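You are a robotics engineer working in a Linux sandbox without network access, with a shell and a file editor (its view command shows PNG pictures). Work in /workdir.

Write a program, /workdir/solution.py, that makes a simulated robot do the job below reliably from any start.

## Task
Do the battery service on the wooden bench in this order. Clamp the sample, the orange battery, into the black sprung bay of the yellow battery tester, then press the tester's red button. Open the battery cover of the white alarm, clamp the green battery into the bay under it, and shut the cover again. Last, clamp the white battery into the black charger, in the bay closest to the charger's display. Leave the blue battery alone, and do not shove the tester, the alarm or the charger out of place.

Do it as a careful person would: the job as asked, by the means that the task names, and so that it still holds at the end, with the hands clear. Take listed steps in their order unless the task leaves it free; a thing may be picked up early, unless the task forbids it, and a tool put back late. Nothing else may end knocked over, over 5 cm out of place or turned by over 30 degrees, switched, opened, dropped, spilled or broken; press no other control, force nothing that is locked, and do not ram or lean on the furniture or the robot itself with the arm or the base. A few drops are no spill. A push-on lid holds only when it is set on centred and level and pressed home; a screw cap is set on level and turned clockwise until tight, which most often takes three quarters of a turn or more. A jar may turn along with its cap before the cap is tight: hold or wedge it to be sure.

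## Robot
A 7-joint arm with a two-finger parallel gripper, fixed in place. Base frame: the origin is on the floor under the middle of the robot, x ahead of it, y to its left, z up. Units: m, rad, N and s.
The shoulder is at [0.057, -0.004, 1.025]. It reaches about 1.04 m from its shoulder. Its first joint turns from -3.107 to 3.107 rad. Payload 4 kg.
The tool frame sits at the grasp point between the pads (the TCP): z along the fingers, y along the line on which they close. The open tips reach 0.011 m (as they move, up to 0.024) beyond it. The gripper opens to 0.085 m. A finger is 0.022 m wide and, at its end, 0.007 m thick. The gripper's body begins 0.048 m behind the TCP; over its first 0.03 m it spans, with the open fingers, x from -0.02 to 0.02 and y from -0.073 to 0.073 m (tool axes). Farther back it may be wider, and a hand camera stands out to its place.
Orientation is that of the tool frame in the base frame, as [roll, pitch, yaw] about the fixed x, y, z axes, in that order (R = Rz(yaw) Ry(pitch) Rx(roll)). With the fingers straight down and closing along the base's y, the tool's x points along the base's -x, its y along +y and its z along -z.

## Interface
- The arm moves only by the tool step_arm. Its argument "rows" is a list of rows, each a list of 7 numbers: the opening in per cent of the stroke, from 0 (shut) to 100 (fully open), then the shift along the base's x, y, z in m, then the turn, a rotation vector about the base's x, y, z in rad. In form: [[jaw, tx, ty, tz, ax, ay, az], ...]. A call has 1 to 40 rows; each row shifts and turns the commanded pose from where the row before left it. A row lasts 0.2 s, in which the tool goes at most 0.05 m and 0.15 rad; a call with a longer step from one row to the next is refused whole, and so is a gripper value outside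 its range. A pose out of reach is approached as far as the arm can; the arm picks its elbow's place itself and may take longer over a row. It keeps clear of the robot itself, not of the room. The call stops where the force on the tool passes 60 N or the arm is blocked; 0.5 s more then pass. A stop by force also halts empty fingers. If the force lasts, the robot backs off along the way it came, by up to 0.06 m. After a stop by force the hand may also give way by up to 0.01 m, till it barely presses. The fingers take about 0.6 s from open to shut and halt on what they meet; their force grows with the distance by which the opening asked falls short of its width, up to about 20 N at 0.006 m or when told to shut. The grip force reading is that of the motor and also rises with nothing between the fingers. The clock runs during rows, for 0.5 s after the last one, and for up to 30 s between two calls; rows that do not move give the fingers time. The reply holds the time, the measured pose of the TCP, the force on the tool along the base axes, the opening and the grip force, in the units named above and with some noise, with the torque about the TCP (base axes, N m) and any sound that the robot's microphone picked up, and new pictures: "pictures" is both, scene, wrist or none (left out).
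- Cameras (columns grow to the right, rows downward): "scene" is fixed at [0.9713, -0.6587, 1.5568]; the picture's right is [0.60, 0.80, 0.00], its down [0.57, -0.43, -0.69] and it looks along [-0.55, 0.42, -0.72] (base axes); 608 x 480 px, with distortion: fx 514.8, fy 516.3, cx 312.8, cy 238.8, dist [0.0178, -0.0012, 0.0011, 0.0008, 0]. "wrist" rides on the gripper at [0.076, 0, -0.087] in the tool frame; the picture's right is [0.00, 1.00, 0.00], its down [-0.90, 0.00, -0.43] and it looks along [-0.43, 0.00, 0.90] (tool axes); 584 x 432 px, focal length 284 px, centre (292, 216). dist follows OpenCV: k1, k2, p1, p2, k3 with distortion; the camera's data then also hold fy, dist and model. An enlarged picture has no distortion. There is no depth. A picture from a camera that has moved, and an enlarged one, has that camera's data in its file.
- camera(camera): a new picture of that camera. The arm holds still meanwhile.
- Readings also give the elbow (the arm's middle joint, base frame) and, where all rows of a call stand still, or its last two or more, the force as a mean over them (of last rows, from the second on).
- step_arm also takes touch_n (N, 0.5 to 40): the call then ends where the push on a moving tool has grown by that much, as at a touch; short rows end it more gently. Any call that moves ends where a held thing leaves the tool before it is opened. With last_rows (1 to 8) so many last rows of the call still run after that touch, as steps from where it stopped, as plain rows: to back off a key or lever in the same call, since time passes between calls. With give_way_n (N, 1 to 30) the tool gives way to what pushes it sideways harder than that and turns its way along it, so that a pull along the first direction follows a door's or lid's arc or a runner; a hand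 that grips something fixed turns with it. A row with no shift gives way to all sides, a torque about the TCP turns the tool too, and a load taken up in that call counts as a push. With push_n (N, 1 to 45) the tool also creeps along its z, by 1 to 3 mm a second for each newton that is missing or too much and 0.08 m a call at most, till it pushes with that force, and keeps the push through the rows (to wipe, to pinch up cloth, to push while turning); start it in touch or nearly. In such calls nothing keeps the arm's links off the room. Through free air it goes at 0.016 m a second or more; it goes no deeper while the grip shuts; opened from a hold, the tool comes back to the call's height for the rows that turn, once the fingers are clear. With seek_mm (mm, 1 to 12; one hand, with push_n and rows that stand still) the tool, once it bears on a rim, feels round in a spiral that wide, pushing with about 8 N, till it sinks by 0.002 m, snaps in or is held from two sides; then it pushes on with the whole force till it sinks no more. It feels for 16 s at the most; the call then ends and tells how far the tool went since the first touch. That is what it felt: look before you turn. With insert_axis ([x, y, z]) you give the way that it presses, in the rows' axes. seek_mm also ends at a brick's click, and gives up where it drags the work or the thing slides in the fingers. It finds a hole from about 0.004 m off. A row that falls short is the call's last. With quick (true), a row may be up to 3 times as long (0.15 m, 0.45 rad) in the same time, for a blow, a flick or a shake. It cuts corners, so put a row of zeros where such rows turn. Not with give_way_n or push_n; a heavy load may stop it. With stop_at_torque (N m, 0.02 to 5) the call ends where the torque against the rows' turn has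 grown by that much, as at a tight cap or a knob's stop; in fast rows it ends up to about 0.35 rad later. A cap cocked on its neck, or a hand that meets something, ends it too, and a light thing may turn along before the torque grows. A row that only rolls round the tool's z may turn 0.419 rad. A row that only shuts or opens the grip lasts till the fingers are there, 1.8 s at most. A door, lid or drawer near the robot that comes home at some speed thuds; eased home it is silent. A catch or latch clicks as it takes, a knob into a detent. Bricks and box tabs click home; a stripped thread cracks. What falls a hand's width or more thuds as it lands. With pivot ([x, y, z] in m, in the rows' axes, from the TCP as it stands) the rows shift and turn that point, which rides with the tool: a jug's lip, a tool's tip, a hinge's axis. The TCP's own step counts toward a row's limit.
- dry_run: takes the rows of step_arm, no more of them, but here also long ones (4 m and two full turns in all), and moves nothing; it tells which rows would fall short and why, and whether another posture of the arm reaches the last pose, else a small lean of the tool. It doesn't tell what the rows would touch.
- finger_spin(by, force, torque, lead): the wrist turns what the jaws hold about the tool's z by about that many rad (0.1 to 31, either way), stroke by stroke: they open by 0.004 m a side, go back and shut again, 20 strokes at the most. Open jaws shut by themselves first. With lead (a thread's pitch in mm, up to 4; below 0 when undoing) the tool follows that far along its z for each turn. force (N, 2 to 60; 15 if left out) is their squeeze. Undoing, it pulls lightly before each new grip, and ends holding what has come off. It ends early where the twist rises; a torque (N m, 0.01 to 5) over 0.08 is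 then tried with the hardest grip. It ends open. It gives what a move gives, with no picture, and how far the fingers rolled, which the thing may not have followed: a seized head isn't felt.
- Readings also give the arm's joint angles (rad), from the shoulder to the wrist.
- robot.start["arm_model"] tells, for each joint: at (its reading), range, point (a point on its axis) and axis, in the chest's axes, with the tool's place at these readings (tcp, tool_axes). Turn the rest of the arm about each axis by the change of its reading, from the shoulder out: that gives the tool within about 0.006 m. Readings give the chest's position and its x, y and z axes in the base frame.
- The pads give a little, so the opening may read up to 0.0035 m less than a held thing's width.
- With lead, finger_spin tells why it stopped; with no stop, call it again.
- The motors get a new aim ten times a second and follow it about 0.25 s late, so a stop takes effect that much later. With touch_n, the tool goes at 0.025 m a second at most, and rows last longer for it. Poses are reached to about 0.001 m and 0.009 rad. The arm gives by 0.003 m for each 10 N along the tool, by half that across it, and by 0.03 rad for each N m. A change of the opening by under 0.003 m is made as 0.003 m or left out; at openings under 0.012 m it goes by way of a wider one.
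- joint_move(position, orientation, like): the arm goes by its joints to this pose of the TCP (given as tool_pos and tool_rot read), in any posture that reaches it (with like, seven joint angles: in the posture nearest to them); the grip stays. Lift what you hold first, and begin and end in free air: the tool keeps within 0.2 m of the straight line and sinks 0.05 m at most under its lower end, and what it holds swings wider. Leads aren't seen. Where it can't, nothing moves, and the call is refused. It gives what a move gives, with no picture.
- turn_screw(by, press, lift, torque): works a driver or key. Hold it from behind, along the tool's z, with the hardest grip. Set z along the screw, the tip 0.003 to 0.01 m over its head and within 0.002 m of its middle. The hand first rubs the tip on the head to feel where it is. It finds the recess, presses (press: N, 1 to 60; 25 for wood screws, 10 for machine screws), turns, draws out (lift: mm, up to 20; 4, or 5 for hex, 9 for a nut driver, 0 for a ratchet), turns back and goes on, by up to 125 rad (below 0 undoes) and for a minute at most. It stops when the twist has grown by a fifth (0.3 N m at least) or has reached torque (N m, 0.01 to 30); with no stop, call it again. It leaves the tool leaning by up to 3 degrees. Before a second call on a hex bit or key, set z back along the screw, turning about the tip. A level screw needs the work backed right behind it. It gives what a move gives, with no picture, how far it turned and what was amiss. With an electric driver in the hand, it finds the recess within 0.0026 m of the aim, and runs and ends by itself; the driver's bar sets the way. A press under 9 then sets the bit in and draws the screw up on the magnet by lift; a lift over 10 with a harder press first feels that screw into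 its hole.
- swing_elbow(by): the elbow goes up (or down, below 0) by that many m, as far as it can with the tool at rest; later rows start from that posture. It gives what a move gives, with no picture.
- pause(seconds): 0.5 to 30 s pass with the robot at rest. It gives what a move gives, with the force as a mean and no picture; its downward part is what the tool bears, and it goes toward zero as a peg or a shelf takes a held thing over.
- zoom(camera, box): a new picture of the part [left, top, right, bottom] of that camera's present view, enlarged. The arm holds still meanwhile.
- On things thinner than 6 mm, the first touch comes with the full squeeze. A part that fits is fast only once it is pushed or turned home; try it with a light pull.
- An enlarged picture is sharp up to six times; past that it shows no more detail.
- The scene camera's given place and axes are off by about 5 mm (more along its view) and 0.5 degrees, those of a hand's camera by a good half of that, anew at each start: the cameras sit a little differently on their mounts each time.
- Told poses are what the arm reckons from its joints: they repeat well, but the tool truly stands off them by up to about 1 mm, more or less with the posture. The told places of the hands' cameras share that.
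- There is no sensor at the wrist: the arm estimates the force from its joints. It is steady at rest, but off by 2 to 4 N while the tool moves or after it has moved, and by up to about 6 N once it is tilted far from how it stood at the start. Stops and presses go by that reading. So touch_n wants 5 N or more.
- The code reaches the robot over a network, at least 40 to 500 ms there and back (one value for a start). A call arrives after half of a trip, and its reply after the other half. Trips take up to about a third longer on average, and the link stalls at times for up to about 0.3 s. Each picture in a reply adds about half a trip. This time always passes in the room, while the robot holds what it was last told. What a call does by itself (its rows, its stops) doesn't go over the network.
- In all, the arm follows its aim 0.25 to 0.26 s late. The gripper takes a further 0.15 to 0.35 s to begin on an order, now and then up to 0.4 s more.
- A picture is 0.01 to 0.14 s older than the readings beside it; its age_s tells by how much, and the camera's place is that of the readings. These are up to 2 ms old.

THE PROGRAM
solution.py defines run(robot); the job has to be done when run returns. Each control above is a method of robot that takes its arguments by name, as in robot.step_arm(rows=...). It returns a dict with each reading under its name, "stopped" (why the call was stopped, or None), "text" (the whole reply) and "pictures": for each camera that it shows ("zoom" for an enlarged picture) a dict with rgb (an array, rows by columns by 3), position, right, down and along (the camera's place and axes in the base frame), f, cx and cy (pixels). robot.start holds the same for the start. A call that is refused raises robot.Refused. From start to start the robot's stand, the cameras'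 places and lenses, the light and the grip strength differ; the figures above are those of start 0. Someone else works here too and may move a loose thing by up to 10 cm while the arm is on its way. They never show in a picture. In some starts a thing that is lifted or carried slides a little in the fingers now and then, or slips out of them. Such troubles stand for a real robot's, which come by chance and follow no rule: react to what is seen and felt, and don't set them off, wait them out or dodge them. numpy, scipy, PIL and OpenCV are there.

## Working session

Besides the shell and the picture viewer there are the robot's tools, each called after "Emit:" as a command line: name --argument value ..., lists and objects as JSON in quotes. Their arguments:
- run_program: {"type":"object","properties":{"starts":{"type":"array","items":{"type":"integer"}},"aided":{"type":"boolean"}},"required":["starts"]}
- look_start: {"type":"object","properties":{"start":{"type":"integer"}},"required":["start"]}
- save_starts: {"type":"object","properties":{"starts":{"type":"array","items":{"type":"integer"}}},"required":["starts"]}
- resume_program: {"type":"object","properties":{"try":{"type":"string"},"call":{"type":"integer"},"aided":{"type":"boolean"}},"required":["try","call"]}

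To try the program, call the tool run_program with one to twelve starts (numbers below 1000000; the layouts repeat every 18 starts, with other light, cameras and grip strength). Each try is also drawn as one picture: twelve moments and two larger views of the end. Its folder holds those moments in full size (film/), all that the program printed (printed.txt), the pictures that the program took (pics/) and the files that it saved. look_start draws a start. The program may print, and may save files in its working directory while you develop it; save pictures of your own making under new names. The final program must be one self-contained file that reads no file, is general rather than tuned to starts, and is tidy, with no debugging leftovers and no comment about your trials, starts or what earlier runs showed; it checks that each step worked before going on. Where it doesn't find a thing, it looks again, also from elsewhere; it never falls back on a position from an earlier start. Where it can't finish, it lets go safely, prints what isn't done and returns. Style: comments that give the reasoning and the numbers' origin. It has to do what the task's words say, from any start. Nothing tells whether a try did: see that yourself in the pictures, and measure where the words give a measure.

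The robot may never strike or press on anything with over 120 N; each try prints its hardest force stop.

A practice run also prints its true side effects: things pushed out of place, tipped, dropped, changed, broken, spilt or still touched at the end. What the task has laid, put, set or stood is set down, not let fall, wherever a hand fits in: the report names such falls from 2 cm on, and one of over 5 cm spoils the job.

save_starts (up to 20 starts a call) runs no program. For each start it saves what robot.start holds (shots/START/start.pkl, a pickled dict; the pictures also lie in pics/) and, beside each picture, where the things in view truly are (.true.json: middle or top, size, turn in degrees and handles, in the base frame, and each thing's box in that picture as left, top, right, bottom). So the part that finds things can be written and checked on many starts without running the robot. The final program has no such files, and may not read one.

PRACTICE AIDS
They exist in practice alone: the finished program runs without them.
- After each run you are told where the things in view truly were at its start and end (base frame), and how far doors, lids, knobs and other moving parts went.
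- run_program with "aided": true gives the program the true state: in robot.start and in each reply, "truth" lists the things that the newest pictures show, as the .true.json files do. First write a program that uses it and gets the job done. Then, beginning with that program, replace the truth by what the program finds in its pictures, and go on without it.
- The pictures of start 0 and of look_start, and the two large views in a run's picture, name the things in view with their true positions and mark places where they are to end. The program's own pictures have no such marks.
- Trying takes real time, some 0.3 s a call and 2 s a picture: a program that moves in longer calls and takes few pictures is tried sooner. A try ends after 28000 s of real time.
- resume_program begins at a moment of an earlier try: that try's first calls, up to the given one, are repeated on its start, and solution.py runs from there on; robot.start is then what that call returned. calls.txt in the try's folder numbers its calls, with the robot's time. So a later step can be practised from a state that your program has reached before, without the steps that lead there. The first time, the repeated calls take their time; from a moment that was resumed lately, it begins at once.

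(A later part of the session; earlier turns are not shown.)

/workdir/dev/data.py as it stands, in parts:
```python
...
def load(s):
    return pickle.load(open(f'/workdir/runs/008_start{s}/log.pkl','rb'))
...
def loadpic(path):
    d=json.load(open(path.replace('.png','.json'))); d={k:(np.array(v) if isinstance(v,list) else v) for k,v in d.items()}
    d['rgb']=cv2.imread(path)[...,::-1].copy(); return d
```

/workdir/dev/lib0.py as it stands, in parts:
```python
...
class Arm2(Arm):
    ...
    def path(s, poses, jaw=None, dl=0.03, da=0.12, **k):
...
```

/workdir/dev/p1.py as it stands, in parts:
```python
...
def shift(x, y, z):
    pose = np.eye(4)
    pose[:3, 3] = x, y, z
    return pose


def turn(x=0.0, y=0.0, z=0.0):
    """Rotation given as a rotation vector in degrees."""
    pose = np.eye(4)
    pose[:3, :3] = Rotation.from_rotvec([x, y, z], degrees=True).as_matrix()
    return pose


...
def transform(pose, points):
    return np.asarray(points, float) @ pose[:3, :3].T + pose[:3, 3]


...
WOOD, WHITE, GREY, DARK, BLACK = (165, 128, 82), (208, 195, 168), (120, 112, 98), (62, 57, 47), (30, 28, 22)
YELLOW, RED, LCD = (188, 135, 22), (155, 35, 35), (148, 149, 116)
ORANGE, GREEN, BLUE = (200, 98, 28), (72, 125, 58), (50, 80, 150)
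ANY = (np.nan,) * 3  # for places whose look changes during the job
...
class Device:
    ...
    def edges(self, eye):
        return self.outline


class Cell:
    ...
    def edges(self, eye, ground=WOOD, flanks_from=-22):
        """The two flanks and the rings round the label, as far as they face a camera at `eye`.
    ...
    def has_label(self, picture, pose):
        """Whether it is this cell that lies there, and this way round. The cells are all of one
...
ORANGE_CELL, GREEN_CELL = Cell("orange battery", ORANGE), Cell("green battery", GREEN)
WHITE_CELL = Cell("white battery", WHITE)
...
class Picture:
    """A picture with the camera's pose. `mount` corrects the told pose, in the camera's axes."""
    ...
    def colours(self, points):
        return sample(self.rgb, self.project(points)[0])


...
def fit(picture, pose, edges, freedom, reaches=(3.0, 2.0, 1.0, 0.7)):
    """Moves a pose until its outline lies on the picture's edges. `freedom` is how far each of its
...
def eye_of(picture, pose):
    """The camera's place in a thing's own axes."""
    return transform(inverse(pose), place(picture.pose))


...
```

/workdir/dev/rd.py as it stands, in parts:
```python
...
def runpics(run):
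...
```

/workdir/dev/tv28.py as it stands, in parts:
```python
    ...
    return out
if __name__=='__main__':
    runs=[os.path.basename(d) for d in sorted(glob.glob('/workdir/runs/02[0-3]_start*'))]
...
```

```bash
cd /workdir/dev; cat p3.py
```

```text
# ------------------------------------------------------------------------------ the job

class Service:
    """The steps of the job. Each looks at or feels its result, and starts over if that is wrong."""

    # A cell in the tips' frame. It is held 10 mm towards its minus end, slanted, and with the tips
    # only 4 mm under its axis, so that they stay over a bay's walls while the plus end goes down.
    GRIP = shift(0, 0, -4) @ DOWN @ turn(y=8) @ shift(10, 0, 0)
    # A cell in a bay's frame: laid in with its minus end on top of the spring, and pressed home.
    LAID, SEATED = shift(0, 0, 12.8) @ turn(y=11), shift(0, 0, Cell.RADIUS)
    # Heights of the tips over the bench in travel; a held cell hangs 8 mm lower. The tab of the
    # alarm's cover stands 43 mm high when that is shut, and 82 mm when it is open.
    LOW, HIGH = 55.0, 95.0
    FORCES = (14, 26, 40)  # N; the last is what the stiffest catch or switch may take
    TRIES = 8

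    def __init__(self, robot):
        self.arm = Arm(robot)
        self.eyes = Eyes(robot, self.arm)
        self.open_alarm = None  # the alarm's pose while its cover stands open
        self.taken_from = None  # the tips' pose at which the last cell was lifted off the bench

    def prepare(self):
        self.arm.unwind()
        self.eyes.calibrate()
        self.eyes.survey([ALARM, CHARGER, ORANGE_CELL, GREEN_CELL, WHITE_CELL])

    def clearance(self, goal):
        """How high to travel to a pose: low, so that a cell that slips out does not fall far,
        unless the open cover may be in the way."""
        if self.open_alarm is not None:
            to_alarm = inverse(self.open_alarm)
            way = np.linspace(place(to_alarm @ self.arm.tips), place(to_alarm @ goal), 30)
            if np.any((abs(way[:, 0]) < 130) & (way[:, 1] > 12) & (way[:, 1] < 120)):
                return self.eyes.bench + self.HIGH
        return self.eyes.bench + self.LOW

    # -------------------------------------------------------------------------- cells

    def kept(self, cell):
        """Whether the cell is still held. If it has slipped out, it will be looked for where it fell."""
        if not self.arm.carrying() and self.arm.slipped is not None:
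            self.eyes.expect(cell, self.arm.slipped)
        return self.arm.carrying()

    def grasp(self, cell, tips):
        """Lowers the open fingers round a cell until they touch what it lies on, and takes it.
        Gives how much higher than at `tips` it lay, or None if the cell is not held."""
        arm = self.arm
        arm.settle(shift(0, 0, 16) @ tips)
        arm.go(shift(0, 0, 2) @ tips, touch=6)
        arm.go(shift(0, 0, -14) @ tips, pace=1, touch=6)
        rise = arm.tips[2, 3] - tips[2, 3] + 1.7  # the grip leaves 1.7 mm of air under the fingers
        if rise < 4.5:  # else a finger has landed on top of something
            arm.settle(shift(0, 0, rise) @ tips)
            arm.grip(0)
        arm.rise(40)
        return rise if self.kept(cell) else None

    def pick(self, cell):
        """Takes a cell off the bench, after a last look from just above in case it was moved."""
        arm, eyes = self.arm, self.eyes
        pose = eyes.find(cell, 45, eyes.bench + self.HIGH)
        arm.grip(22)
        arm.go(shift(0, 0, 18) @ pose @ inverse(self.GRIP), touch=8)
        found = eyes.measure(cell, pose, hand=False)
        if found is None or not alike(found, pose, 8):
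            return False
        self.taken_from = found @ inverse(self.GRIP)
        rise = self.grasp(cell, self.taken_from)
        if rise is not None:
            eyes.level(rise)
        return rise is not None

    def put_back(self):
        """Sets the held cell down where it was taken from."""
        arm = self.arm
        arm.travel(shift(0, 0, 30) @ self.taken_from, self.clearance(self.taken_from))
        arm.rise(-45, pace=1.5, touch=6)
        arm.grip(22)
        arm.rise(40)

    def retrieve(self, cell, device):
        """Takes a cell that lies loose on a device back to the bench. A finger may land on a wall
        beside it, so each try grips it at another place."""
        arm, eyes = self.arm, self.eyes
        for along in (0, 12, -6):
            pose = eyes.on_top(cell, device, eyes.bench + self.HIGH)
            if pose is None:
                return
            bay_axis = shift(*place(pose)) @ turn(z=heading(eyes.seen[device]))
            tips = self.rolled(pose @ shift(along, 0, 0) @ inverse(self.GRIP), bay_axis, device)
            arm.grip(18.5)  # any wider, and the fingers would pass outside a bay's walls
            arm.go(shift(0, 0, 30) @ tips, touch=8)
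            if self.grasp(cell, tips) is not None:
                self.put_back()
                eyes.expect(cell, self.taken_from)
                return

    def in_hand(self, cell):
        """The held cell's pose in the tips' frame, or None if it no longer sits as it was taken.
        The pads leave it free to slide along its axis; only its plus half shows past them."""
        guess = self.arm.tips @ self.GRIP
        picture = self.eyes.zoom(place(guess), 75, hand=False)
        starts = [self.arm.tips @ self.GRIP @ shift(x, 0, 0) for x in range(-9, 10, 3)]
        pose, share = best(fit(picture, start, cell.edges(eye_of(picture, start), ANY, 6), (3, 0, 0, 0, 0, 0), (2, 1, 0.7))
                           for start in starts)
        return inverse(self.arm.tips) @ pose if share >= 0.55 else None

    def rolled(self, tips, cell_pose, device):
        """Rolls the tips' pose about the cell's axis: away from the alarm's open cover, and as far
        as the arm's reach needs."""
        if device is ALARM:
            tips = cell_pose @ turn(x=6) @ inverse(cell_pose) @ tips
        up = shift(0, 0, 22)
        return inverse(up) @ self.arm.lean(up @ tips, place(up @ cell_pose), cell_pose[:3, 0])

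    def lay(self, cell, device):
        """Lays the held cell into the bay: plus end down on the floor and forward against its
        contact, which leaves the minus end just inside the end wall, on top of the spring."""
        arm, eyes = self.arm, self.eyes
        bay = eyes.find(device, 30, self.clearance(eyes.seen[device]))
        if not self.kept(cell):
            return False
        grip = self.in_hand(cell)
        if grip is None:
            self.put_back()
            return False

        def slanted(nub, tilt):
            """The tips' pose that holds the cell's plus end at x = `nub`, just over the floor."""
            pose = bay @ shift(nub, 0, 7.5) @ turn(y=tilt) @ shift(-Cell.LENGTH / 2, 0, 0)
            return self.rolled(pose @ inverse(grip), pose, device)

        def over_walls(tips):
            """Whether the fingers' ends clear the side walls, 8 mm high and 10 mm off the middle."""
            x, y = np.meshgrid((-10, 10), np.r_[np.linspace(-14, -7, 15), np.linspace(7, 14, 15)])
            ends = transform(inverse(bay) @ tips, np.stack([x, y, 0 * x], -1))
            return ends[abs(ends[..., 1]) < 10.5][:, 2].min() > 8.8

        tilt = next((t for t in range(13, 22) if over_walls(slanted(26, t))), 22)
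        entry = slanted(22.5, max(tilt, 16))
        arm.go(shift(0, 0, 22) @ entry)
        arm.settle(shift(0, 0, 9) @ entry)
        arm.go(entry, pace=1.5, touch=6)
        early = max(0, arm.tips[2, 3] - entry[2, 3])
        if not self.kept(cell) or early > 4:  # it has met something other than the bay's floor
            arm.rise(35, pace=6)
            return False
        # The contact is at x = 25.3; the last millimetre makes sure that the cell gets there.
        arm.follow([shift(0, 0, early) @ pose for pose in (slanted(25.5, max(tilt, 16)), slanted(26.5, tilt))], pace=1)
        arm.grip(17.5)
        eyes.expect(cell, bay)
        arm.go(arm.tips @ shift(0, 0, -30), pace=6)
        return True

    def in_bay(self, cell, device, expected):
        """The bay's pose, and the cell's pose in it or None if it is not to be seen there."""
        eyes = self.eyes
        for aside in (0, 25, -25):
            bay = eyes.find(device, 45, eyes.bench + self.LOW, aside)
            picture = eyes.zoom(transform(bay, (0, 0, 10)), 70)
            edges = cell.edges(eye_of(picture, bay @ expected), ANY)
            pose, share = best(fit(picture, bay @ shift(x, 0, 0) @ expected, edges, (2, 2, 0, 0, 0, 3), (2, 1.2, 0.7))
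                               for x in (0, -3, -6))
            if share >= 0.6 and cell.has_label(picture, pose):
                return bay, inverse(bay) @ pose
        return bay, None

    @staticmethod
    def lies_true(lie):
        """Between the walls of the bay. Further back the cell rests on the end wall, where no push seats it."""
        return lie is not None and lie[0, 3] > -1.0 and abs(lie[1, 3]) < 2.3 and abs(heading(lie)) < 4

    def stands_proud(self, tips):
        """Presses firmly on the cell, and tells whether the tips then stop short of this pose, which
        they reach on a seated cell. Caught on the spring it stands 4 to 9 mm higher."""
        arm = self.arm
        arm.settle(shift(0, 0, 13) @ tips)
        arm.rise(-35, pace=1, touch=18)
        height = arm.tips[2, 3] - tips[2, 3]
        if height < -3.5:  # the fingers have slid round the cell; they must not draw it out
            gap = arm.asked
            arm.grip(18)
            arm.rise(13 - height, pace=5)
            arm.grip(gap)
        else:
            arm.rise(13 - height, pace=5)
        return height > 1.3

    def press_in(self, bay, device):
        """Presses the cell down past the spring until both its halves lie on the floor."""
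        arm = self.arm
        halves = [self.rolled(centre @ shift(0, 0, 6.8) @ DOWN, centre, device)
                  for centre in (bay @ shift(x, 0, Cell.RADIUS) for x in (-9, 9))]
        # A narrow gap between the fingers cradles the cell. A leaning hand needs more of it to get
        # its push over the cell's axis; in an upright one the cell would pry a wide gap open.
        arm.grip(3 + np.degrees(np.arccos(min(1, -halves[0][2, 2]))) / 6)
        arm.go(shift(0, 0, 24) @ halves[0])
        for depth in (5, 10, 15, None):  # the arm gives, so each mm aimed too deep pushes with 2 to 3 N
            tips = next(filter(self.stands_proud, halves), None)
            if tips is None or depth is None:
                break
            # The cell's rim can lock on the knee of the spring, where no straight push moves it.
            # Rocking from side to side on the way down slides it off.
            path = [shift(*(2 * (-1) ** i * bay[:3, 1])) @ shift(0, 0, z) @ tips
                    for i, z in enumerate(np.arange(5, -depth - 1, -2.5))]
            if not arm.follow([shift(0, 0, 7) @ tips, *path, shift(0, 0, -depth) @ tips, shift(0, 0, 13) @ tips],
                              pace=1.5, touch=40):
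                arm.rise(12, pace=5)
        arm.rise(20)
        return tips is None

    def seat(self, cell, device):
        """Presses the laid cell home. Tells whether it was felt to lie on the floor, and seen there."""
        bay, lie = self.in_bay(cell, device, self.LAID)
        for _ in range(3):
            if not self.lies_true(lie):
                break
            seated = self.press_in(bay, device)
            bay, lie = self.in_bay(cell, device, self.SEATED if seated else self.LAID)
            if seated and lie is not None:
                return True
        return False

    def fit_cell(self, cell, device):
        arm, eyes = self.arm, self.eyes
        for _ in range(self.TRIES):
            if (arm.carrying() or self.pick(cell)) and self.lay(cell, device) and self.seat(cell, device):
                return
            if not arm.carrying() and np.linalg.norm(place(eyes.seen[cell]) - place(eyes.seen[device])) < device.size:
                self.retrieve(cell, device)
        raise Trouble(f"the {cell.name} could not be seated in the {device.name}")

    # -------------------------------------------------------------------------- the button

    def press_button(self):
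        """Presses harder and harder, without lifting in between, until the button clicks."""
        arm, eyes = self.arm, self.eyes
        for _ in range(3):
            tips = arm.lean(eyes.find(TESTER, 45, eyes.bench + self.LOW) @ shift(*TESTER_BUTTON[:3]) @ DOWN)
            arm.grip(0)
            arm.go(shift(0, 0, 25) @ tips)
            arm.settle(shift(0, 0, 4) @ tips)
            for force in self.FORCES:
                arm.rise(-25, pace=1, touch=force)
                clicked = arm.clicked
                if clicked:
                    break
            arm.rise(40, pace=8)
            if clicked or arm.clicked:
                return
        raise Trouble("the red button did not click")

    # -------------------------------------------------------------------------- the cover

    def look_at_cover(self):
        """The alarm's pose and the cover's angle. That reads up to 5 degrees low; wide open is 105."""
        eyes = self.eyes
        alarm = eyes.find(ALARM, 60, eyes.bench + self.HIGH, aside=90, point=(0, 5, 35))
        angle = cover_angle(eyes.zoom(transform(alarm, (0, 10, 35)), 125), alarm)
        self.open_alarm = alarm if angle > 3 else None
        return alarm, angle

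    def at_cover(self, alarm, angle, point, pitch, corner):
        """Tips facing the hinge, with their upper (+1) or lower (-1) corner on a point of the cover."""
        point = transform(cover_pose(alarm, angle), point)
        pose = shift(*point) @ turn(z=heading(alarm) + 90) @ DOWN @ turn(y=pitch) @ shift(-11 * corner, 0, 0)
        return self.arm.lean(pose, point, alarm[:3, 0])

    def lift_cover(self, alarm, angle):
        """Pinches the tab on the cover's edge and turns with it about the hinge, out of the catch.
        The hand goes from 50 degrees of pitch to upright; any further and its camera would lead."""
        arm = self.arm
        start = 0 if angle < 3 else angle + 3
        # The tab gives about 3 mm in the pads on the way; a path drawn in by that leaves the alarm in place.
        path = [self.at_cover(alarm @ shift(0, -3 * (a - start) / 50, 0), a, (0, -46.7, 6), 50 - a, -1)
                for a in np.linspace(start, 50, 21)]
        arm.grip(36)
        arm.go(shift(0, 0, 35) @ path[0])
        arm.settle(shift(0, 0, 12) @ path[0])
        if arm.go(path[0], touch=6) or np.linalg.norm(place(arm.tips) - place(path[0])) < 3:
            arm.grip(0)
            if arm.opening > 5:  # the tab is between the fingers
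                arm.follow(path[1:])
            arm.grip(36)
        arm.rise(25)

    def push_cover(self, alarm, angle):
        """Reaches under the half-open cover with shut fingers and pushes it back to its stop."""
        arm = self.arm
        path = [self.at_cover(alarm, a, (0, -43, 0), 50, 1) for a in np.linspace(max(32, angle - 6), 106, 15)]
        arm.grip(0)
        arm.follow([shift(0, 0, 35) @ path[0] @ shift(0, 0, -35), path[0] @ shift(0, 0, -35)])
        arm.follow(path, touch=8)
        arm.go(arm.tips @ shift(0, 0, -40))

    def open_cover(self):
        for _ in range(self.TRIES):
            alarm, angle = self.look_at_cover()
            if angle >= 95:
                return
            if angle < 36:  # too little room under it for the fingers
                self.lift_cover(alarm, angle)
            else:
                self.push_cover(alarm, angle)
        raise Trouble("the cover does not open")

    def swing_cover(self, alarm):
        """Draws the cover forward from behind and down, the fingers to either side of its tab."""
        arm = self.arm
        path = [self.at_cover(alarm, a, (0, -52, 4), 10, -1) @ shift(0, 0, 9) for a in range(115, 79, -5)]
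        path += [self.at_cover(alarm, a, (0, -43, 4), 10, -1) for a in range(75, 9, -5)]
        arm.grip(36)
        arm.go(shift(0, 0, 25) @ path[0])
        arm.follow(path, touch=8)
        arm.rise(30)

    def latch_cover(self, alarm):
        """Presses on the tab until the catch clicks, or until the hardest push finds it home."""
        arm = self.arm
        tips = self.at_cover(alarm, 0, (0, -46.7, 13), 0, 0)
        arm.grip(0)
        arm.go(shift(0, 0, 30) @ tips)
        for force in self.FORCES:
            arm.rise(-60, pace=1.5, touch=force)
            if arm.clicked:
                break
        latched = arm.clicked or abs(arm.tips[2, 3] - tips[2, 3]) < 1.5
        arm.rise(30, pace=8)
        return latched

    def shut_cover(self):
        latched = False
        for _ in range(self.TRIES):
            alarm, angle = self.look_at_cover()
            if latched and angle < 3:
                return
            if angle > 22:
                self.swing_cover(alarm)
            else:
                latched = self.latch_cover(alarm)
        raise Trouble("the cover does not shut")

    def withdraw(self):
        """Sets down whatever is still held and takes the hand up, clear of everything."""
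        if self.arm.carrying() and self.taken_from is not None:
            self.put_back()
        if self.eyes.bench is not None:
            self.arm.go(self.arm.lean(shift(0, 0, max(0, self.eyes.bench + 160 - self.arm.tips[2, 3])) @ self.arm.tips))
        self.arm.grip(Arm.STROKE)


def run(robot):
    service = Service(robot)
    steps = [
        ("find the things on the bench", service.prepare),
        ("clamp the orange battery into the tester", lambda: service.fit_cell(ORANGE_CELL, TESTER)),
        ("press the tester's red button", service.press_button),
        ("open the alarm's battery cover", service.open_cover),
        ("clamp the green battery into the alarm", lambda: service.fit_cell(GREEN_CELL, ALARM)),
        ("shut the alarm's battery cover", service.shut_cover),
        ("clamp the white battery into the charger", lambda: service.fit_cell(WHITE_CELL, CHARGER)),
    ]
    try:
        while steps:
            steps[0][1]()
            steps.pop(0)
        print("The battery service is done.")
    except (Trouble, robot.Refused) as trouble:
        print(f"Stopped, because {trouble}. Not done: " + "; ".join(text for text, _ in steps) + ".")
    service.withdraw()
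```

```bash
cd /workdir/dev; cat rd.py; echo ----; cat tv32.py; echo ----; cat tv30.py; echo ---; cat dbg.py; echo ---; cat emu4.py; ls /workdir; ls /workdir/tries 2>/dev/null | tail -20
```

```text
# run data: maps logged zoom calls to pictures
import re,glob,os
from tv3 import *
import p1
from ds import CAM
GRIP = shift(0, 0, -4) @ DOWN @ turn(y=8) @ shift(10, 0, 0)
def runpics(run):
    d=f'/workdir/runs/{run}'; log=open(d+'/log.txt').read().split('\n')
    calls=[(i,l) for i,l in enumerate(log) if re.match(r'\d+ (zoom|camera) ',l)]
    fs=[f for f in sorted(glob.glob(d+'/pics/*.png')) if not os.path.basename(f).startswith('000')]
    m=re.search(r'MOUNT \[(.*)\]',"\n".join(log)); mount=offset([float(x) for x in m.group(1).split()]) if m else np.eye(4)
    w=loadpic(fs[0]); 
    out=[]
    for (i,l),f in zip(calls,fs):
        j=i+1
        while j<len(log) and not re.match(r'\d+ ',log[j]): j+=1
        out.append(dict(n=int(l.split()[0]),who=l.split()[2],f=f,after=log[i+1:j],mount=mount))
    return out
----
from rd import *
import pickle,glob,os
from multiprocessing import Pool
def step(picture,pose):
    eye = eye_of(picture, pose)
    def between(start, end):
        x, angle = np.meshgrid(np.linspace(start, end, 9), np.arctan2(eye[1], eye[2]) + np.linspace(-0.7, 0.7, 9))
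        return tones(picture.colours(transform(pose, np.stack([x, 7.2* np.sin(angle), 7.2 * np.cos(angle)], -1))))
    return int(1000*sum(end * (between(16.2 * end, 21 * end) - between(13.2 * end, 14.6 * end))[..., 0].mean() for end in (1, -1)))
C={'tester':ORANGE_CELL,'alarm':GREEN_CELL,'charger':WHITE_CELL}
def one(run):
    out=[]; A=runpics(run)
    for i,r in enumerate(A):
        if not r['who'].startswith('zoom<in_bay'): continue
        m=re.match(r' +search (\w+)',A[i-1]['after'][0])
        F=[[float(x) for x in re.findall(r'-?\d+\.?\d*',l)] for l in r['after'] if ' fit ' in l]; v=max(F,key=lambda v:v[-1])
        B=max([[float(x) for x in re.findall(r'-?\d+\.?\d*',l)] for l in A[i-1]['after'] if ' fit ' in l],key=lambda v:v[-1])
        laid=v[2]-B[2]>10; c=C[m[1]]
        P=Picture(loadpic(r['f']),r['mount']); p0=shift(*v[:3])@turn(z=v[3])@turn(y=11*laid)
        pose,q=fit(P,p0,c.edges(eye_of(P,p0),ANY),(2,2,0,0,0,3))
        out.append((m[1],'bay',step(P,pose)))
    return out
runs=[os.path.basename(d) for d in sorted(glob.glob('/workdir/runs/02[0-3]_start*'))]
def two(r):
    A={a['n']:a for a in runpics(r['run'])}; P=Picture(loadpic(r['f']),A[r['n']]['mount'])
    return (r['name'],r['who'].split('<')[2],step(P,r['pose']))
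with Pool(8) as p: R=sum(p.map(one,runs),[])+p.map(two,pickle.load(open('/tmp/cells.pkl','rb')))
for k in sorted({r[:2] for r in R}):
    v=sorted(r[2] for r in R if r[:2]==k); print(k,len(v),v[:4],'..',v[-4:] if k[0]!='white' else v[-19:])
----
from rd import *
import pickle,glob,os
from multiprocessing import Pool
from collections import Counter
LAID, SEATED = shift(0, 0, 12.8) @ turn(y=11), shift(0, 0, Cell.RADIUS)
C={'tester':ORANGE_CELL,'alarm':GREEN_CELL,'charger':WHITE_CELL}
def one(run):
    out=[]; A=runpics(run)
    for i,r in enumerate(A):
        if not r['who'].startswith('zoom<in_bay'): continue
        m=re.match(r' +search (\w+)',A[i-1]['after'][0])
        F=[[float(x) for x in re.findall(r'-?\d+\.?\d*',l)] for l in r['after'] if ' fit ' in l]; v=max(F,key=lambda v:v[-1])
        B=max([[float(x) for x in re.findall(r'-?\d+\.?\d*',l)] for l in A[i-1]['after'] if ' fit ' in l],key=lambda v:v[-1])
        laid=v[2]-B[2]>10; c=C[m[1]]
        P=Picture(loadpic(r['f']),r['mount']); p0=shift(*v[:3])@turn(z=v[3])@turn(y=11*laid)
        pose,q=fit(P,p0,c.edges(eye_of(P,p0),ANY),(2,2,0,0,0,3),(2,1.2,.7))
        out.append((m[1],laid,q>0.6,c.has_label(P,pose),c.has_label(P,pose@turn(z=180))))
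    return out
runs=[os.path.basename(d) for d in sorted(glob.glob('/workdir/runs/02[0-3]_start*'))]
with Pool(8) as p: R=sum(p.map(one,runs),[])
print(Counter(R))
R=pickle.load(open('/tmp/cells.pkl','rb'))
def two(r):
    A={a['n']:a for a in runpics(r['run'])}; P=Picture(loadpic(r['f']),A[r['n']]['mount'])
    return (r['name'],r['who'].split('<')[2],*[''.join(c.name[0] for c in C.values() if c.has_label(P,p)) for p in (r['pose'],r['pose']@turn(z=180))])
with Pool(8) as p: print(Counter(p.map(two,R)))
---


# ================= development hooks (never part of the final program)
import pickle as _pk, time as _time, sys as _sys
np.set_printoptions(precision=1, suppress=True, linewidth=200)
_LOG = open('log.txt', 'w')
def L(*a): print(*a, file=_LOG); _LOG.flush()
class Spy:
    def __init__(s, robot):
        s.r = robot; s.start = robot.start; s.Refused = robot.Refused; s.n = 0; s.truth = {}; s.cells = []; s.take(robot.start)
    def take(s, r):
        if r.get('truth') is not None and r.get('pictures'):
            s.cells = [t for t in r['truth'] if t['name'] == 'rechargeable battery']
            s.truth.update({t['name']: t for t in r['truth']})
    def __getattr__(s, name):
        f = getattr(s.r, name)
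        def call(**k):
            s.n += 1
            fr = _sys._getframe(1); st = []
            while fr and len(st) < 4: st.append(fr.f_code.co_name); fr = fr.f_back
            try: r = f(**k)
            except s.Refused as e:
                L(s.n, name, 'REFUSED', str(e)[:150]); raise
            s.take(r)
            if name in ('zoom', 'camera'): L(s.n, name, '<'.join(st)); return r
            s.last = r
            t = [l for l in r['text'].split('\n') if l.split(':')[0] not in ('clock','tool_pos','tool_rot','force','torque','gripper_width','finger_force','joint angles','elbow','chest position','chest axes') and not l.startswith('joints allow')]
            tip = np.array(r['tool_pos']) * 1000 + 24.5 * Rotation.from_euler('xyz', r['tool_rot']).as_matrix()[:, 2]
            L(s.n, '<'.join(x for x in st if x not in ('follow', 'go')), f"t{r['clock']:.0f}", tip, 'F', np.array(r['force']), f"w{r['gripper_width']*1000:.1f}", 'q', np.array(r['joint angles'])[[2, 3, 5, 6]], f"e{r['elbow'][2]:.2f}", ' | '.join(t)[:170])
            return r
        return call
_BAY = {'tester': 'battery tester bay', 'alarm': 'alarm battery bay', 'charger': 'charger front bay'}
def six(m): return np.r_[m[:3, 3], Rotation.from_matrix(m[:3, :3]).as_rotvec(degrees=True)]
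_fit, _search, _identify = fit, search, Eyes.identify
def fit(*a, **k):
    p, q = _fit(*a, **k)
    if _sys._getframe(1).f_code.co_name not in ('cover_angle', '<listcomp>x'): L('      fit', place(p), round(heading(p), 1), round(q, 2))
    return p, q
def search(thing, *a, **k):
    r = _search(thing, *a, **k)
    if _sys._getframe(1).f_code.co_name != 'find_bench': L('      search', thing.name, [(round(l, 2), *place(p).round().tolist(), round(heading(p))) for l, p in r])
    return r
def _id(self, thing, *a, **k):
    p = _identify(self, thing, *a, **k); r = self.robot
    if p is not None:
        if isinstance(thing, Cell) and r.cells:
            t = min(r.cells, key=lambda t: np.linalg.norm(np.array(t['centre']) * 1000 - place(p)))
            L('      ERR', thing.name, place(p) - np.array(t['centre']) * 1000, round(wrap(heading(p) - t['yaw'] - 90), 1))
        elif _BAY.get(thing.name) in r.truth:
            t = r.truth[_BAY[thing.name]]; L('      ERR', thing.name, place(p) - np.array(t['top']) * 1000, round(wrap(heading(p) - t['yaw']), 1))
    return p
Eyes.identify = _id
def tcell(robot, near, frame=None):
    if not robot.cells: return None
    t = min(robot.cells, key=lambda t: np.linalg.norm(np.array(t['centre']) * 1000 - near))
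    c = np.array(t['centre']) * 1000
    return (c if frame is None else transform(inverse(frame), c)), t['yaw'], t.get('tilt')
def tbay(robot, dev):
    t = robot.truth.get(_BAY[dev.name])
    return None if t is None else shift(*np.array(t['top']) * 1000) @ turn(z=t['yaw'])
def _wrap(name, show):
    f = getattr(Service, name)
    def g(self, *a, **k):
        r = f(self, *a, **k); L('@' + show(self, r, *a)); return r
    setattr(Service, name, g)
def _f(v): return ' '.join(f'{x:.1f}' for x in np.ravel(v))
def _tc(s, near, frame):
    t = tcell(s.eyes.robot, near, frame)
    return '' if t is None else f' T({" ".join(f"{x:.0f}" for x in t[0])} t{t[2]})'
_wrap('prepare', lambda s, r: 'MOUNT [' + ' '.join(f'{x:.3f}' for x in six(s.eyes.mount)) + f'] {s.eyes.bench:.1f}')
_wrap('pick', lambda s, r, c: f'PICK {c.name[:3]} {r}')
_wrap('put_back', lambda s, r: 'PUTBACK')
_wrap('in_hand', lambda s, r, c: 'hand ' + ('NONE' if r is None else _f((inverse(s.GRIP) @ r)[0, 3])) + f' q{_last[0]:.2f}' + _tc(s, place(s.arm.tips), s.arm.tips @ s.GRIP))
_wrap('lay', lambda s, r, c, d: f'lay {r}')
_wrap('in_bay', lambda s, r, c, d, e: 'bay ' + ('NONE' if r[1] is None else _f([*r[1][:2, 3], heading(r[1])])) + f' q{_last[0]:.2f}' + _tc(s, place(r[0]), tbay(s.eyes.robot, d)))
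_wrap('press_in', lambda s, r, b, d: f'seated {r}')
_wrap('retrieve', lambda s, r, c, d: 'RETRIEVED')
_ot, _uw = Eyes.on_top, Arm.unwind
def _on_top(s, c, d, h):
    p = _ot(s, c, d, h); t = tcell(s.robot, place(s.seen[d]))
    L('@ONTOP', None if p is None else (place(p) - t[0]).round().tolist() if t else 'seen', round(_last[0], 2), t and transform(inverse(s.seen[d]), t[0]).round().tolist()); return p
def _unwind(s): L('@UNWIND'); _uw(s)
Eyes.on_top, Arm.unwind = _on_top, _unwind
_wrap('press_button', lambda s, r: 'BUTTON')
_wrap('look_at_cover', lambda s, r: f"cover {r[1]}" + (f" T{s.eyes.robot.truth['alarm battery cover'].get('now')}" if 'alarm battery cover' in s.eyes.robot.truth else ''))
_wrap('latch_cover', lambda s, r, a: f'latch {r}')
_last, _best, _rise, _grip = [0], best, Arm.rise, Arm.grip
def best(fits):
    r = _best(fits); _last[0] = r[1]; return r
def _r(self, h, **k):
    r = _rise(self, h, **k); fr = _sys._getframe(1); v = fr.f_locals
    if 'touch' in k and 'tips' in v: L(f"@{k['touch']}N {self.tips[2, 3] - v['tips'][2, 3]:.1f}" + ('c' if self.clicked else '') )
    if fr.f_code.co_name == 'grasp': L(f"@touch {v['rise']:.1f}")
    return r
Arm.rise = _r
_run = run
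def run(robot):
    _run(Spy(robot))
---

# ================= practice only: emulated troubles, to exercise the recovery code
_rng = None; _MODE = set('drop move'.split())
_follow0, _prep0, _pick0, _init0 = Arm.follow, Service.prepare, Service.pick, Service.__init__
_S = {'plan': None, 'done': set()}
class Dropper:
    def __init__(s, spy): s.spy = spy; s.start = spy.start; s.Refused = spy.Refused
    def __getattr__(s, n): return getattr(s.spy, n)
    def step_arm(s, rows, **k):
        if _S['plan'] is not None and _S['arm'].carrying() and np.abs(np.array(rows)[:, 1:]).sum() > 0:
            if _S['plan'] >= len(rows): _S['plan'] -= len(rows)
            else:
                n = _S['plan']; _S['plan'] = None
                if n: s.spy.step_arm(rows=rows[:n])
                s.spy.step_arm(rows=[[24] + list(rows[n][1:]), [24] + list(rows[min(n + 1, len(rows) - 1)][1:])])
                r = dict(s.spy.step_arm(rows=[[0] * 7]))
                r['text'] += f'\nrow {n + 1}: the held thing left the tool'; r['stopped'] = 'the held thing left'
                L('@DROP', (np.array(r['tool_pos']) * 1000).round())
                return r
        return s.spy.step_arm(rows=rows, **k)
def _init(self, robot):
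    global _rng
    _rng = np.random.default_rng(int(np.asarray(robot.start['pictures']['wrist']['rgb']).sum()))
    _init0(self, Dropper(robot)); _S['arm'] = self.arm
def _prep(self):
    _prep0(self)
    if 'move' in _MODE:
        for t in list(self.eyes.seen):
            if t is not CHARGER and _rng.random() < 0.6:
                a, d = _rng.uniform(0, 6.28), _rng.uniform(20, 100)
                self.eyes.seen[t] = shift(d * np.cos(a), d * np.sin(a), 0) @ self.eyes.seen[t] @ turn(z=_rng.uniform(-40, 40))
                L('@MOVED', t.name, round(d))
def _pick(self, cell):
    r = _pick0(self, cell)
    if r and 'drop' in _MODE and cell not in _S['done']:
        _S['done'].add(cell)
        _S['late'] = _rng.random() < 0.6
        if not _S['late']: _S['plan'] = int(_rng.integers(0, 30))
    return r
_lay0, _find0 = Service.lay, Eyes.find
def _find(self, thing, *a, **k):
    r = _find0(self, thing, *a, **k)
    if _S.get('late') and self.arm.carrying(): _S['late'] = False; _S['plan'] = int(_rng.integers(0, 8))
    return r
Eyes.find = _find
Service.__init__, Service.prepare, Service.pick = _init, _prep, _pick
__pycache__
dev
pics
runs
shots
solution.py
start0
```

```bash
cd /workdir/dev; ls /workdir/runs | tail -30 | tr '\n' ' '; cat > tv40.py <<'EOF'
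from rd import *
import pickle,glob,os
from multiprocessing import Pool
# all last-look and find pictures of cells: record raw colours
C={'ora':ORANGE_CELL,'gre':GREEN_CELL,'whi':WHITE_CELL}
def raw(P,pose,a,b):
    eye=eye_of(P,pose)
    x, angle = np.meshgrid(np.linspace(a,b, 9), np.arctan2(eye[1], eye[2]) + np.linspace(-0.7, 0.7, 9))
    return P.colours(transform(pose, np.stack([x, 7.2* np.sin(angle), 7.2 * np.cos(angle)], -1)))
def one(run):
    out=[]
    try: A=runpics(run)
    except Exception as e: return out
    for i,r in enumerate(A):
        if not r['who'].startswith('zoom<measure<pick') and not r['who'].startswith('zoom<measure<_pick'): continue
        m=[re.match(r' +search (\w+)',l) for l in r['after']]; m=[x for x in m if x]
        F=[[float(x) for x in re.findall(r'-?\d+\.?\d*',l)] for l in r['after'] if ' fit ' in l]
        if not F or not m: continue
        v=max(F,key=lambda v:v[-1]); c=C[m[0][1][:3]]
        P=Picture(loadpic(r['f']),r['mount']); p0=shift(*v[:3])@turn(z=v[3])
        pose,q=fit(P,p0,c.edges(eye_of(P,p0)),(3,3,0,0,0,5))
        out.append(dict(run=run,n=r['n'],name=c.name[:3],q=q,ok=c.has_label(P,pose),rev=c.has_label(P,pose@turn(z=180)),f=r['f'],pose=pose,mount=r['mount'],minus=np.median(raw(P,pose,-21,-8),(0,1)),mid=np.median(raw(P,pose,-8,13),(0,1)),band=np.median(raw(P,pose,16.5,22),(0,1))))
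    return out
if __name__=='__main__':
    runs=[os.path.basename(d) for d in sorted(glob.glob('/workdir/runs/0[12]*_start*')) if os.path.exists(d+'/log.txt')]
    with Pool(8) as p: R=sum(p.map(one,runs),[])
    pickle.dump(R,open('/tmp/last.pkl','wb'))
    print(len(R), sum(r['ok'] for r in R))
    for r in R:
        if not r['ok'] or r['rev']: print(r['run'],r['n'],r['name'],round(r['q'],2),r['ok'],r['rev'],r['minus'].round(),r['mid'].round(),r['band'].round())
    for n in C:
        v=sorted([r for r in R if r['name']==n],key=lambda r:r['minus'].sum())
        print(n,[r['minus'].round().tolist() for r in v[:3]+v[-3:]])
EOF
python tv40.py
```

```text
022_start345678 022_start47112 022_start512340 022_start64021 022_start719999 022_start77777 022_start8881 022_start900003 023_start22 023_start23 023_start24 023_start25 023_start26 023_start27 024_start28 024_start29 024_start30 024_start31 024_start32 024_start33 025_start33 025_start34 025_start35 025_start36 026_start22 026_start25 026_start34 026_start36 026_start37 026_start38 199 180
014_start2 182 whi 0.7 False True [176. 171. 158.] [136. 129. 118.] [182. 175. 163.]
015_start10 182 whi 0.7 False True [150. 153. 144.] [126. 123. 114.] [161. 163. 156.]
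015_start15 183 whi 0.7 False True [168. 158. 146.] [144. 135. 121.] [178. 167. 155.]
020_start17 194 whi 0.7 False True [144. 133. 121.] [118. 108.  99.] [157. 146. 134.]
020_start20 190 whi 0.68 False True [145. 136. 126.] [117. 110. 102.] [153. 144. 136.]
023_start22 229 whi 0.91 False True [165. 156. 140.] [101.  91.  77.] [167. 159. 147.]
023_start22 250 whi 0.95 False True [201. 192. 177.] [168. 159. 146.] [90. 81. 70.]
024_start30 123 whi 0.97 False True [158. 142. 126.] [130. 115. 100.] [176. 157. 139.]
024_start31 116 whi 0.95 False True [141. 137. 131.] [112. 108. 101.] [150. 146. 139.]
026_start22 76 ora 1.0 False False [86. 40. 10.] [140.  72.  20.] [172. 164. 151.]
026_start22 88 ora 1.0 False False [82. 39.  9.] [133.  69.  20.] [172. 164. 152.]
026_start22 100 ora 1.0 False False [86. 41. 11.] [143.  72.  21.] [179. 171. 159.]
026_start22 112 ora 1.0 False False [81. 38.  8.] [130.  68.  19.] [168. 161. 148.]
026_start22 124 ora 1.0 False False [80. 39. 10.] [132.  68.  20.] [173. 166. 153.]
026_start22 136 ora 1.0 False False [82. 39.  9.] [136.  72.  20.] [173. 165. 152.]
026_start22 148 ora 1.0 False False [79. 38.  9.] [130.  67.  19.] [167. 160. 147.]
026_start34 69 ora 0.97 False False [81. 39.  9.] [159.  77.  17.] [180. 170. 153.]
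026_start34 74 ora 0.99 False False [89. 43. 12.] [169.  83.  19.] [190. 180. 163.]
026_start34 79 ora 0.97 False False [79. 39.  8.] [156.  75.  17.] [177. 167. 150.]
ora [[79.0, 38.0, 9.0], [79.0, 39.0, 8.0], [81.0, 38.0, 8.0], [169.0, 90.0, 36.0], [175.0, 91.0, 32.0], [175.0, 94.0, 32.0]]
gre [[33.0, 57.0, 28.0], [37.0, 65.0, 35.0], [42.0, 66.0, 34.0], [59.0, 105.0, 59.0], [63.0, 104.0, 57.0], [72.0, 114.0, 70.0]]
whi [[122.0, 104.0, 93.0], [134.0, 124.0, 107.0], [132.0, 129.0, 115.0], [179.0, 176.0, 163.0], [195.0, 186.0, 173.0], [201.0, 192.0, 177.0]]
```

```bash
cd /workdir/dev; for r in 014_start2:182 020_start17:194 020_start20:190 024_start30:123; do d=${r%:*}; n=${r#*:}; echo == $d; grep -A9 "^$n zoom" ../runs/$d/log.txt | cut -c1-140; done; cat > tv41.py <<'EOF'
from rd import *
import pickle,glob,os
from multiprocessing import Pool
from tv40 import raw
names=dict(o=ORANGE,g=GREEN,w=WHITE,b=BLUE,d=WOOD,y=YELLOW)
def chroma(c): c=np.asarray(c,float); return c/c.sum()
def rank(v):
    d=sorted((np.linalg.norm(chroma(c)-chroma(v)),k) for k,c in names.items()); return d[0][1],d[1][1],round(d[1][0]-d[0][0],3)
C={'tester':ORANGE_CELL,'alarm':GREEN_CELL,'charger':WHITE_CELL}
def one(run):
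    out=[]; A=runpics(run)
    for i,r in enumerate(A):
        if not r['who'].startswith('zoom<in_bay'): continue
        m=re.match(r' +search (\w+)',A[i-1]['after'][0])
        F=[[float(x) for x in re.findall(r'-?\d+\.?\d*',l)] for l in r['after'] if ' fit ' in l]; v=max(F,key=lambda v:v[-1])
        if v[-1]<0.6: continue
        B=max([[float(x) for x in re.findall(r'-?\d+\.?\d*',l)] for l in A[i-1]['after'] if ' fit ' in l],key=lambda v:v[-1])
        laid=v[2]-B[2]>10; c=C[m[1]]
        P=Picture(loadpic(r['f']),r['mount']); p0=shift(*v[:3])@turn(z=v[3])@turn(y=11*laid)
        pose,q=fit(P,p0,c.edges(eye_of(P,p0),ANY),(2,2,0,0,0,3),(2,1.2,.7))
        out.append((c.name[:3],'bay',np.median(raw(P,pose,-21,-8),(0,1)),np.median(raw(P,pose,16.5,22),(0,1)),run,r['n']))
    return out
def two(r):
    A={a['n']:a for a in runpics(r['run'])}; P=Picture(loadpic(r['f']),A[r['n']]['mount'])
    return (r['name'][:3],r['who'].split('<')[2],np.median(raw(P,r['pose'],-21,-8),(0,1)),np.median(raw(P,r['pose'],16.5,22),(0,1)),r['run'],r['n'])
runs=[os.path.basename(d) for d in sorted(glob.glob('/workdir/runs/02[0-6]_start*'))]
with Pool(8) as p: R=sum(p.map(one,runs),[])+p.map(two,pickle.load(open('/tmp/cells.pkl','rb')))
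R+=[(r['name'],'last',r['minus'],r['band'],r['run'],r['n']) for r in pickle.load(open('/tmp/last.pkl','rb')) if r['q']>0.8]
pickle.dump(R,open('/tmp/hues.pkl','wb'))
for k in sorted({r[:2] for r in R}):
    v=[r for r in R if r[:2]==k]
    for j in (2,3):
        w=sorted(((rank(r[j])[0]!=(k[0][0] if j==2 else 'w'))*-1+rank(r[j])[2],rank(r[j]),r[j].round().tolist(),r[4],r[5]) for r in v)
        print(k,len(v),'minus' if j==2 else 'band',[x[1:] for x in w[:2]])
EOF
python tv41.py
```

```text
== 014_start2
182 zoom zoom<measure<pick<fit_cell
      search white battery [(0.62, 375.0, -193.0, 857.0, -140)]
      fit [ 375.1 -192.1  856.6] -134.9 0.68
      ERR white battery [ 4.1  2.9 -0.4] 0.1
183 settle<pick t363 [ 381.5 -185.8  867.7] F [-0.9  0.5  1.5] w21.9 q [-0.4  1.9  0.9 -2.3] e1.41 
184 settle<pick t364 [ 382.  -185.   868.9] F [-0.1 -0.2  0.3] w21.9 q [-0.4  1.9  0.9 -2.3] e1.41 
185 settle<pick t365 [ 381.2 -185.8  869. ] F [-1.6  0.9  1.1] w21.9 q [-0.4  1.9  0.9 -2.2] e1.41 
186 pick<fit_cell t367 [ 381.8 -184.7  854.2] F [0.5 1.1 1. ] w21.9 q [-0.4  2.   0.9 -2.3] e1.41 
187 pick<fit_cell t369 [ 382.4 -185.2  850.9] F [-0.5  0.7  1.6] w21.9 q [-0.4  2.   0.9 -2.3] e1.41 stopped in row 8: the force on the tool
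TOUCH -1.7
== 020_start17
194 zoom zoom<measure<pick<g
      search white battery [(0.64, 374.0, -193.0, 857.0, -140)]
      fit [ 374.3 -191.8  857.5] -135.3 0.7
      ERR white battery [3.3 3.2 0.5] -0.3
195 settle<grasp t356 [ 381.  -185.9  870. ] F [-0.6  0.5  0.6] w22.1 q [-0.3  1.9  0.9 -2.2] e1.41 
196 settle<grasp t357 [ 381.1 -184.9  869.1] F [-1.2  1.2 -0.1] w22.1 q [-0.3  1.9  0.9 -2.2] e1.41 
197 settle<grasp t358 [ 381.1 -185.1  869.5] F [-1.2  1.   0. ] w22.1 q [-0.3  1.9  0.9 -2.2] e1.41 
198 grasp<pick t359 [ 380.6 -184.7  856.1] F [-0.2  0.3  0.1] w22.1 q [-0.3  2.   0.9 -2.2] e1.41 
199 grasp<pick t361 [ 381.3 -184.7  851.3] F [-0.1  0.2  1. ] w22.1 q [-0.3  2.   0.8 -2.2] e1.41 stopped in row 9: the force on the tool ch
200 settle<grasp t362 [ 380.4 -185.7  852.1] F [-0.4  0.5 -0.2] w22.1 q [-0.3  2.   0.9 -2.2] e1.41 
== 020_start20
190 zoom zoom<measure<pick<g
      search white battery [(0.65, 374.0, -193.0, 857.0, -140)]
      fit [ 373.8 -192.1  856.5] -135.3 0.7
      ERR white battery [ 2.8  2.9 -0.5] -0.3
191 settle<grasp t342 [ 379.7 -184.9  867.7] F [-2.3 -2.9  2. ] w21.9 q [-0.3  1.9  0.9 -2.2] e1.41 
192 settle<grasp t343 [ 381.  -186.   869.1] F [-1.7 -1.8  0.5] w21.9 q [-0.3  1.9  0.9 -2.2] e1.41 
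193 settle<grasp t343 [ 379.8 -185.9  867.9] F [-2.1 -1.3  1.1] w21.9 q [-0.3  1.9  0.9 -2.2] e1.41 
194 grasp<pick t344 [ 381.  -185.7  855.3] F [-0.1 -1.9  0.1] w21.9 q [-0.3  1.9  0.9 -2.2] e1.41 
195 grasp<pick t347 [ 381.5 -184.8  850.8] F [ 0.3 -2.7  1.5] w21.9 q [-0.3  2.   0.8 -2.2] e1.41 stopped in row 8: the force on the tool ch
196 settle<grasp t347 [ 380.2 -185.2  852.1] F [-0.4 -3.1  0.2] w21.9 q [-0.3  2.   0.9 -2.2] e1.41 
== 024_start30
123 zoom zoom<measure<pick<g
      search white battery [(0.65, 374.0, -192.0, 857.0, -130)]
      fit [ 370.8 -194.4  856.7] -134.6 0.97
      fit [ 373.5 -191.7  856.7] -134.5 0.7
      fit [ 371.  -194.2  856.7] 45.4 0.97
      fit [ 371.  -194.1  856.7] 45.4 1.0
      ERR white battery [-0.2  0.6 -0.3] 0.4
124 step_arm<settle t235 [ 376.9 -188.1  869. ] F [ 1.   2.5 -1.7] w22.0 q [-0.6  1.9  0.9 -2.3] e1.41 
125 step_arm<settle t236 [ 377.6 -187.7  868.1] F [ 0.8  2.1 -1.5] w22.0 q [-0.6  1.9  0.9 -2.3] e1.41 
126 step_arm<settle t236 [ 377.3 -187.9  868.8] F [ 0.9  1.7 -1.4] w22.0 q [-0.6  1.9  0.9 -2.3] e1.41 
('gre', 'bay') 70 minus [(('g', 'w', np.float64(0.096)), [62.0, 109.0, 65.0], '021_start303', 158), (('g', 'w', np.float64(0.097)), [56.0, 103.0, 63.0], '020_start12', 172)]
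('gre', 'bay') 70 band [(('w', 'd', np.float64(0.078)), [150.0, 137.0, 114.0], '021_start606', 143), (('w', 'd', np.float64(0.085)), [155.0, 142.0, 119.0], '021_start606', 158)]
('gre', 'find') 35 minus [(('g', 'w', np.float64(0.111)), [61.0, 112.0, 65.0], '021_start303', 120), (('g', 'w', np.float64(0.113)), [55.0, 103.0, 61.0], '020_start12', 122)]
('gre', 'find') 35 band [(('w', 'd', np.float64(0.076)), [168.0, 152.0, 127.0], '021_start606', 116), (('w', 'd', np.float64(0.093)), [228.0, 205.0, 181.0], '023_start26', 164)]
('gre', 'last') 59 minus [(('g', 'w', np.float64(0.062)), [40.0, 63.0, 40.0], '026_start38', 185), (('g', 'w', np.float64(0.067)), [72.0, 114.0, 70.0], '020_start21', 122)]
('gre', 'last') 59 band [(('w', 'd', np.float64(0.082)), [146.0, 127.0, 114.0], '015_start19', 116), (('w', 'd', np.float64(0.082)), [170.0, 155.0, 130.0], '021_start606', 119)]
('gre', 'pick') 34 minus [(('g', 'w', np.float64(0.067)), [72.0, 114.0, 70.0], '020_start21', 122), (('g', 'w', np.float64(0.068)), [61.0, 96.0, 60.0], '022_start23005', 115)]
('gre', 'pick') 34 band [(('w', 'd', np.float64(0.082)), [170.0, 155.0, 130.0], '021_start606', 119), (('w', 'd', np.float64(0.096)), [183.0, 164.0, 147.0], '023_start26', 148)]
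('gre', 'scan') 42 minus [(('w', 'g', np.float64(0.001)), [93.0, 163.0, 142.0], '022_start64021', 20), (('b', 'g', np.float64(0.004)), [64.0, 130.0, 123.0], '021_start101', 20)]
('gre', 'scan') 42 band [(('g', 'w', np.float64(0.006)), [44.0, 72.0, 58.0], '021_start202', 20), (('g', 'w', np.float64(0.014)), [49.0, 86.0, 69.0], '021_start505', 20)]
('ora', 'bay') 74 minus [(('o', 'y', np.float64(0.015)), [251.0, 147.0, 49.0], '020_start21', 63), (('o', 'y', np.float64(0.018)), [253.0, 147.0, 49.0], '020_start21', 85)]
('ora', 'bay') 74 band [(('w', 'd', np.float64(0.008)), [164.0, 122.0, 109.0], '023_start24', 99), (('w', 'd', np.float64(0.043)), [170.0, 135.0, 123.0], '023_start24', 83)]
('ora', 'find') 34 minus [(('o', 'y', np.float64(0.041)), [211.0, 118.0, 30.0], '023_start25', 64), (('o', 'y', np.float64(0.042)), [236.0, 131.0, 36.0], '023_start25', 62)]
('ora', 'find') 34 band [(('w', 'd', np.float64(0.081)), [170.0, 155.0, 130.0], '021_start606', 39), (('w', 'd', np.float64(0.099)), [216.0, 196.0, 176.0], '023_start26', 69)]
('ora', 'last') 78 minus [(('o', 'y', np.float64(0.044)), [166.0, 90.0, 37.0], '021_start505', 40), (('o', 'y', np.float64(0.049)), [164.0, 88.0, 37.0], '026_start36', 58)]
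('ora', 'last') 78 band [(('w', 'd', np.float64(0.075)), [142.0, 129.0, 107.0], '021_start606', 42), (('w', 'd', np.float64(0.077)), [131.0, 113.0, 101.0], '015_start19', 39)]
('ora', 'pick') 33 minus [(('o', 'y', np.float64(0.044)), [166.0, 90.0, 37.0], '021_start505', 40), (('o', 'y', np.float64(0.066)), [169.0, 90.0, 28.0], '023_start25', 39)]
('ora', 'pick') 33 band [(('w', 'd', np.float64(0.075)), [142.0, 129.0, 107.0], '021_start606', 42), (('w', 'd', np.float64(0.098)), [145.0, 132.0, 117.0], '022_start8881', 40)]
('ora', 'scan') 33 minus [(('o', 'y', np.float64(0.043)), [214.0, 119.0, 35.0], '023_start25', 19), (('o', 'y', np.float64(0.05)), [216.0, 118.0, 39.0], '021_start505', 19)]
('ora', 'scan') 33 band [(('o', 'y', np.float64(0.052)), [249.0, 136.0, 43.0], '023_start26', 42), (('w', 'd', np.float64(0.028)), [151.0, 130.0, 102.0], '023_start27', 19)]
('whi', 'bay') 64 minus [(('w', 'd', np.float64(0.082)), [200.0, 182.0, 153.0], '021_start606', 219), (('w', 'd', np.float64(0.086)), [204.0, 186.0, 157.0], '021_start606', 203)]
('whi', 'bay') 64 band [(('w', 'd', np.float64(0.08)), [171.0, 155.0, 130.0], '021_start606', 203), (('w', 'd', np.float64(0.082)), [170.0, 154.0, 130.0], '021_start606', 219)]
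('whi', 'find') 53 minus [(('b', 'w', np.float64(0.004)), [115.0, 133.0, 177.0], '023_start25', 275), (('w', 'd', np.float64(0.091)), [213.0, 196.0, 166.0], '021_start606', 177)]
('whi', 'find') 53 band [(('b', 'w', np.float64(0.257)), [52.0, 94.0, 154.0], '023_start25', 275), (('b', 'w', np.float64(0.264)), [44.0, 82.0, 136.0], '023_start25', 267)]
('whi', 'last') 53 minus [(('w', 'd', np.float64(0.07)), [122.0, 104.0, 93.0], '015_start19', 178), (('w', 'd', np.float64(0.077)), [144.0, 131.0, 109.0], '021_start606', 180)]
('whi', 'last') 53 band [(('w', 'd', np.float64(0.077)), [150.0, 137.0, 114.0], '021_start606', 180), (('w', 'd', np.float64(0.079)), [129.0, 112.0, 99.0], '015_start19', 178)]
('whi', 'pick') 32 minus [(('w', 'd', np.float64(0.077)), [144.0, 131.0, 109.0], '021_start606', 180), (('w', 'd', np.float64(0.093)), [171.0, 154.0, 137.0], '023_start26', 270)]
('whi', 'pick') 32 band [(('w', 'd', np.float64(0.077)), [150.0, 137.0, 114.0], '021_start606', 180), (('w', 'd', np.float64(0.085)), [90.0, 81.0, 70.0], '023_start22', 250)]
('whi', 'scan') 40 minus [(('b', 'w', np.float64(0.012)), [112.0, 134.0, 177.0], '023_start25', 277), (('w', 'd', np.float64(0.091)), [223.0, 205.0, 174.0], '021_start606', 29)]
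('whi', 'scan') 40 band [(('d', 'w', np.float64(0.042)), [89.0, 72.0, 51.0], '023_start27', 239), (('b', 'w', np.float64(0.221)), [71.0, 97.0, 170.0], '023_start25', 265)]
```

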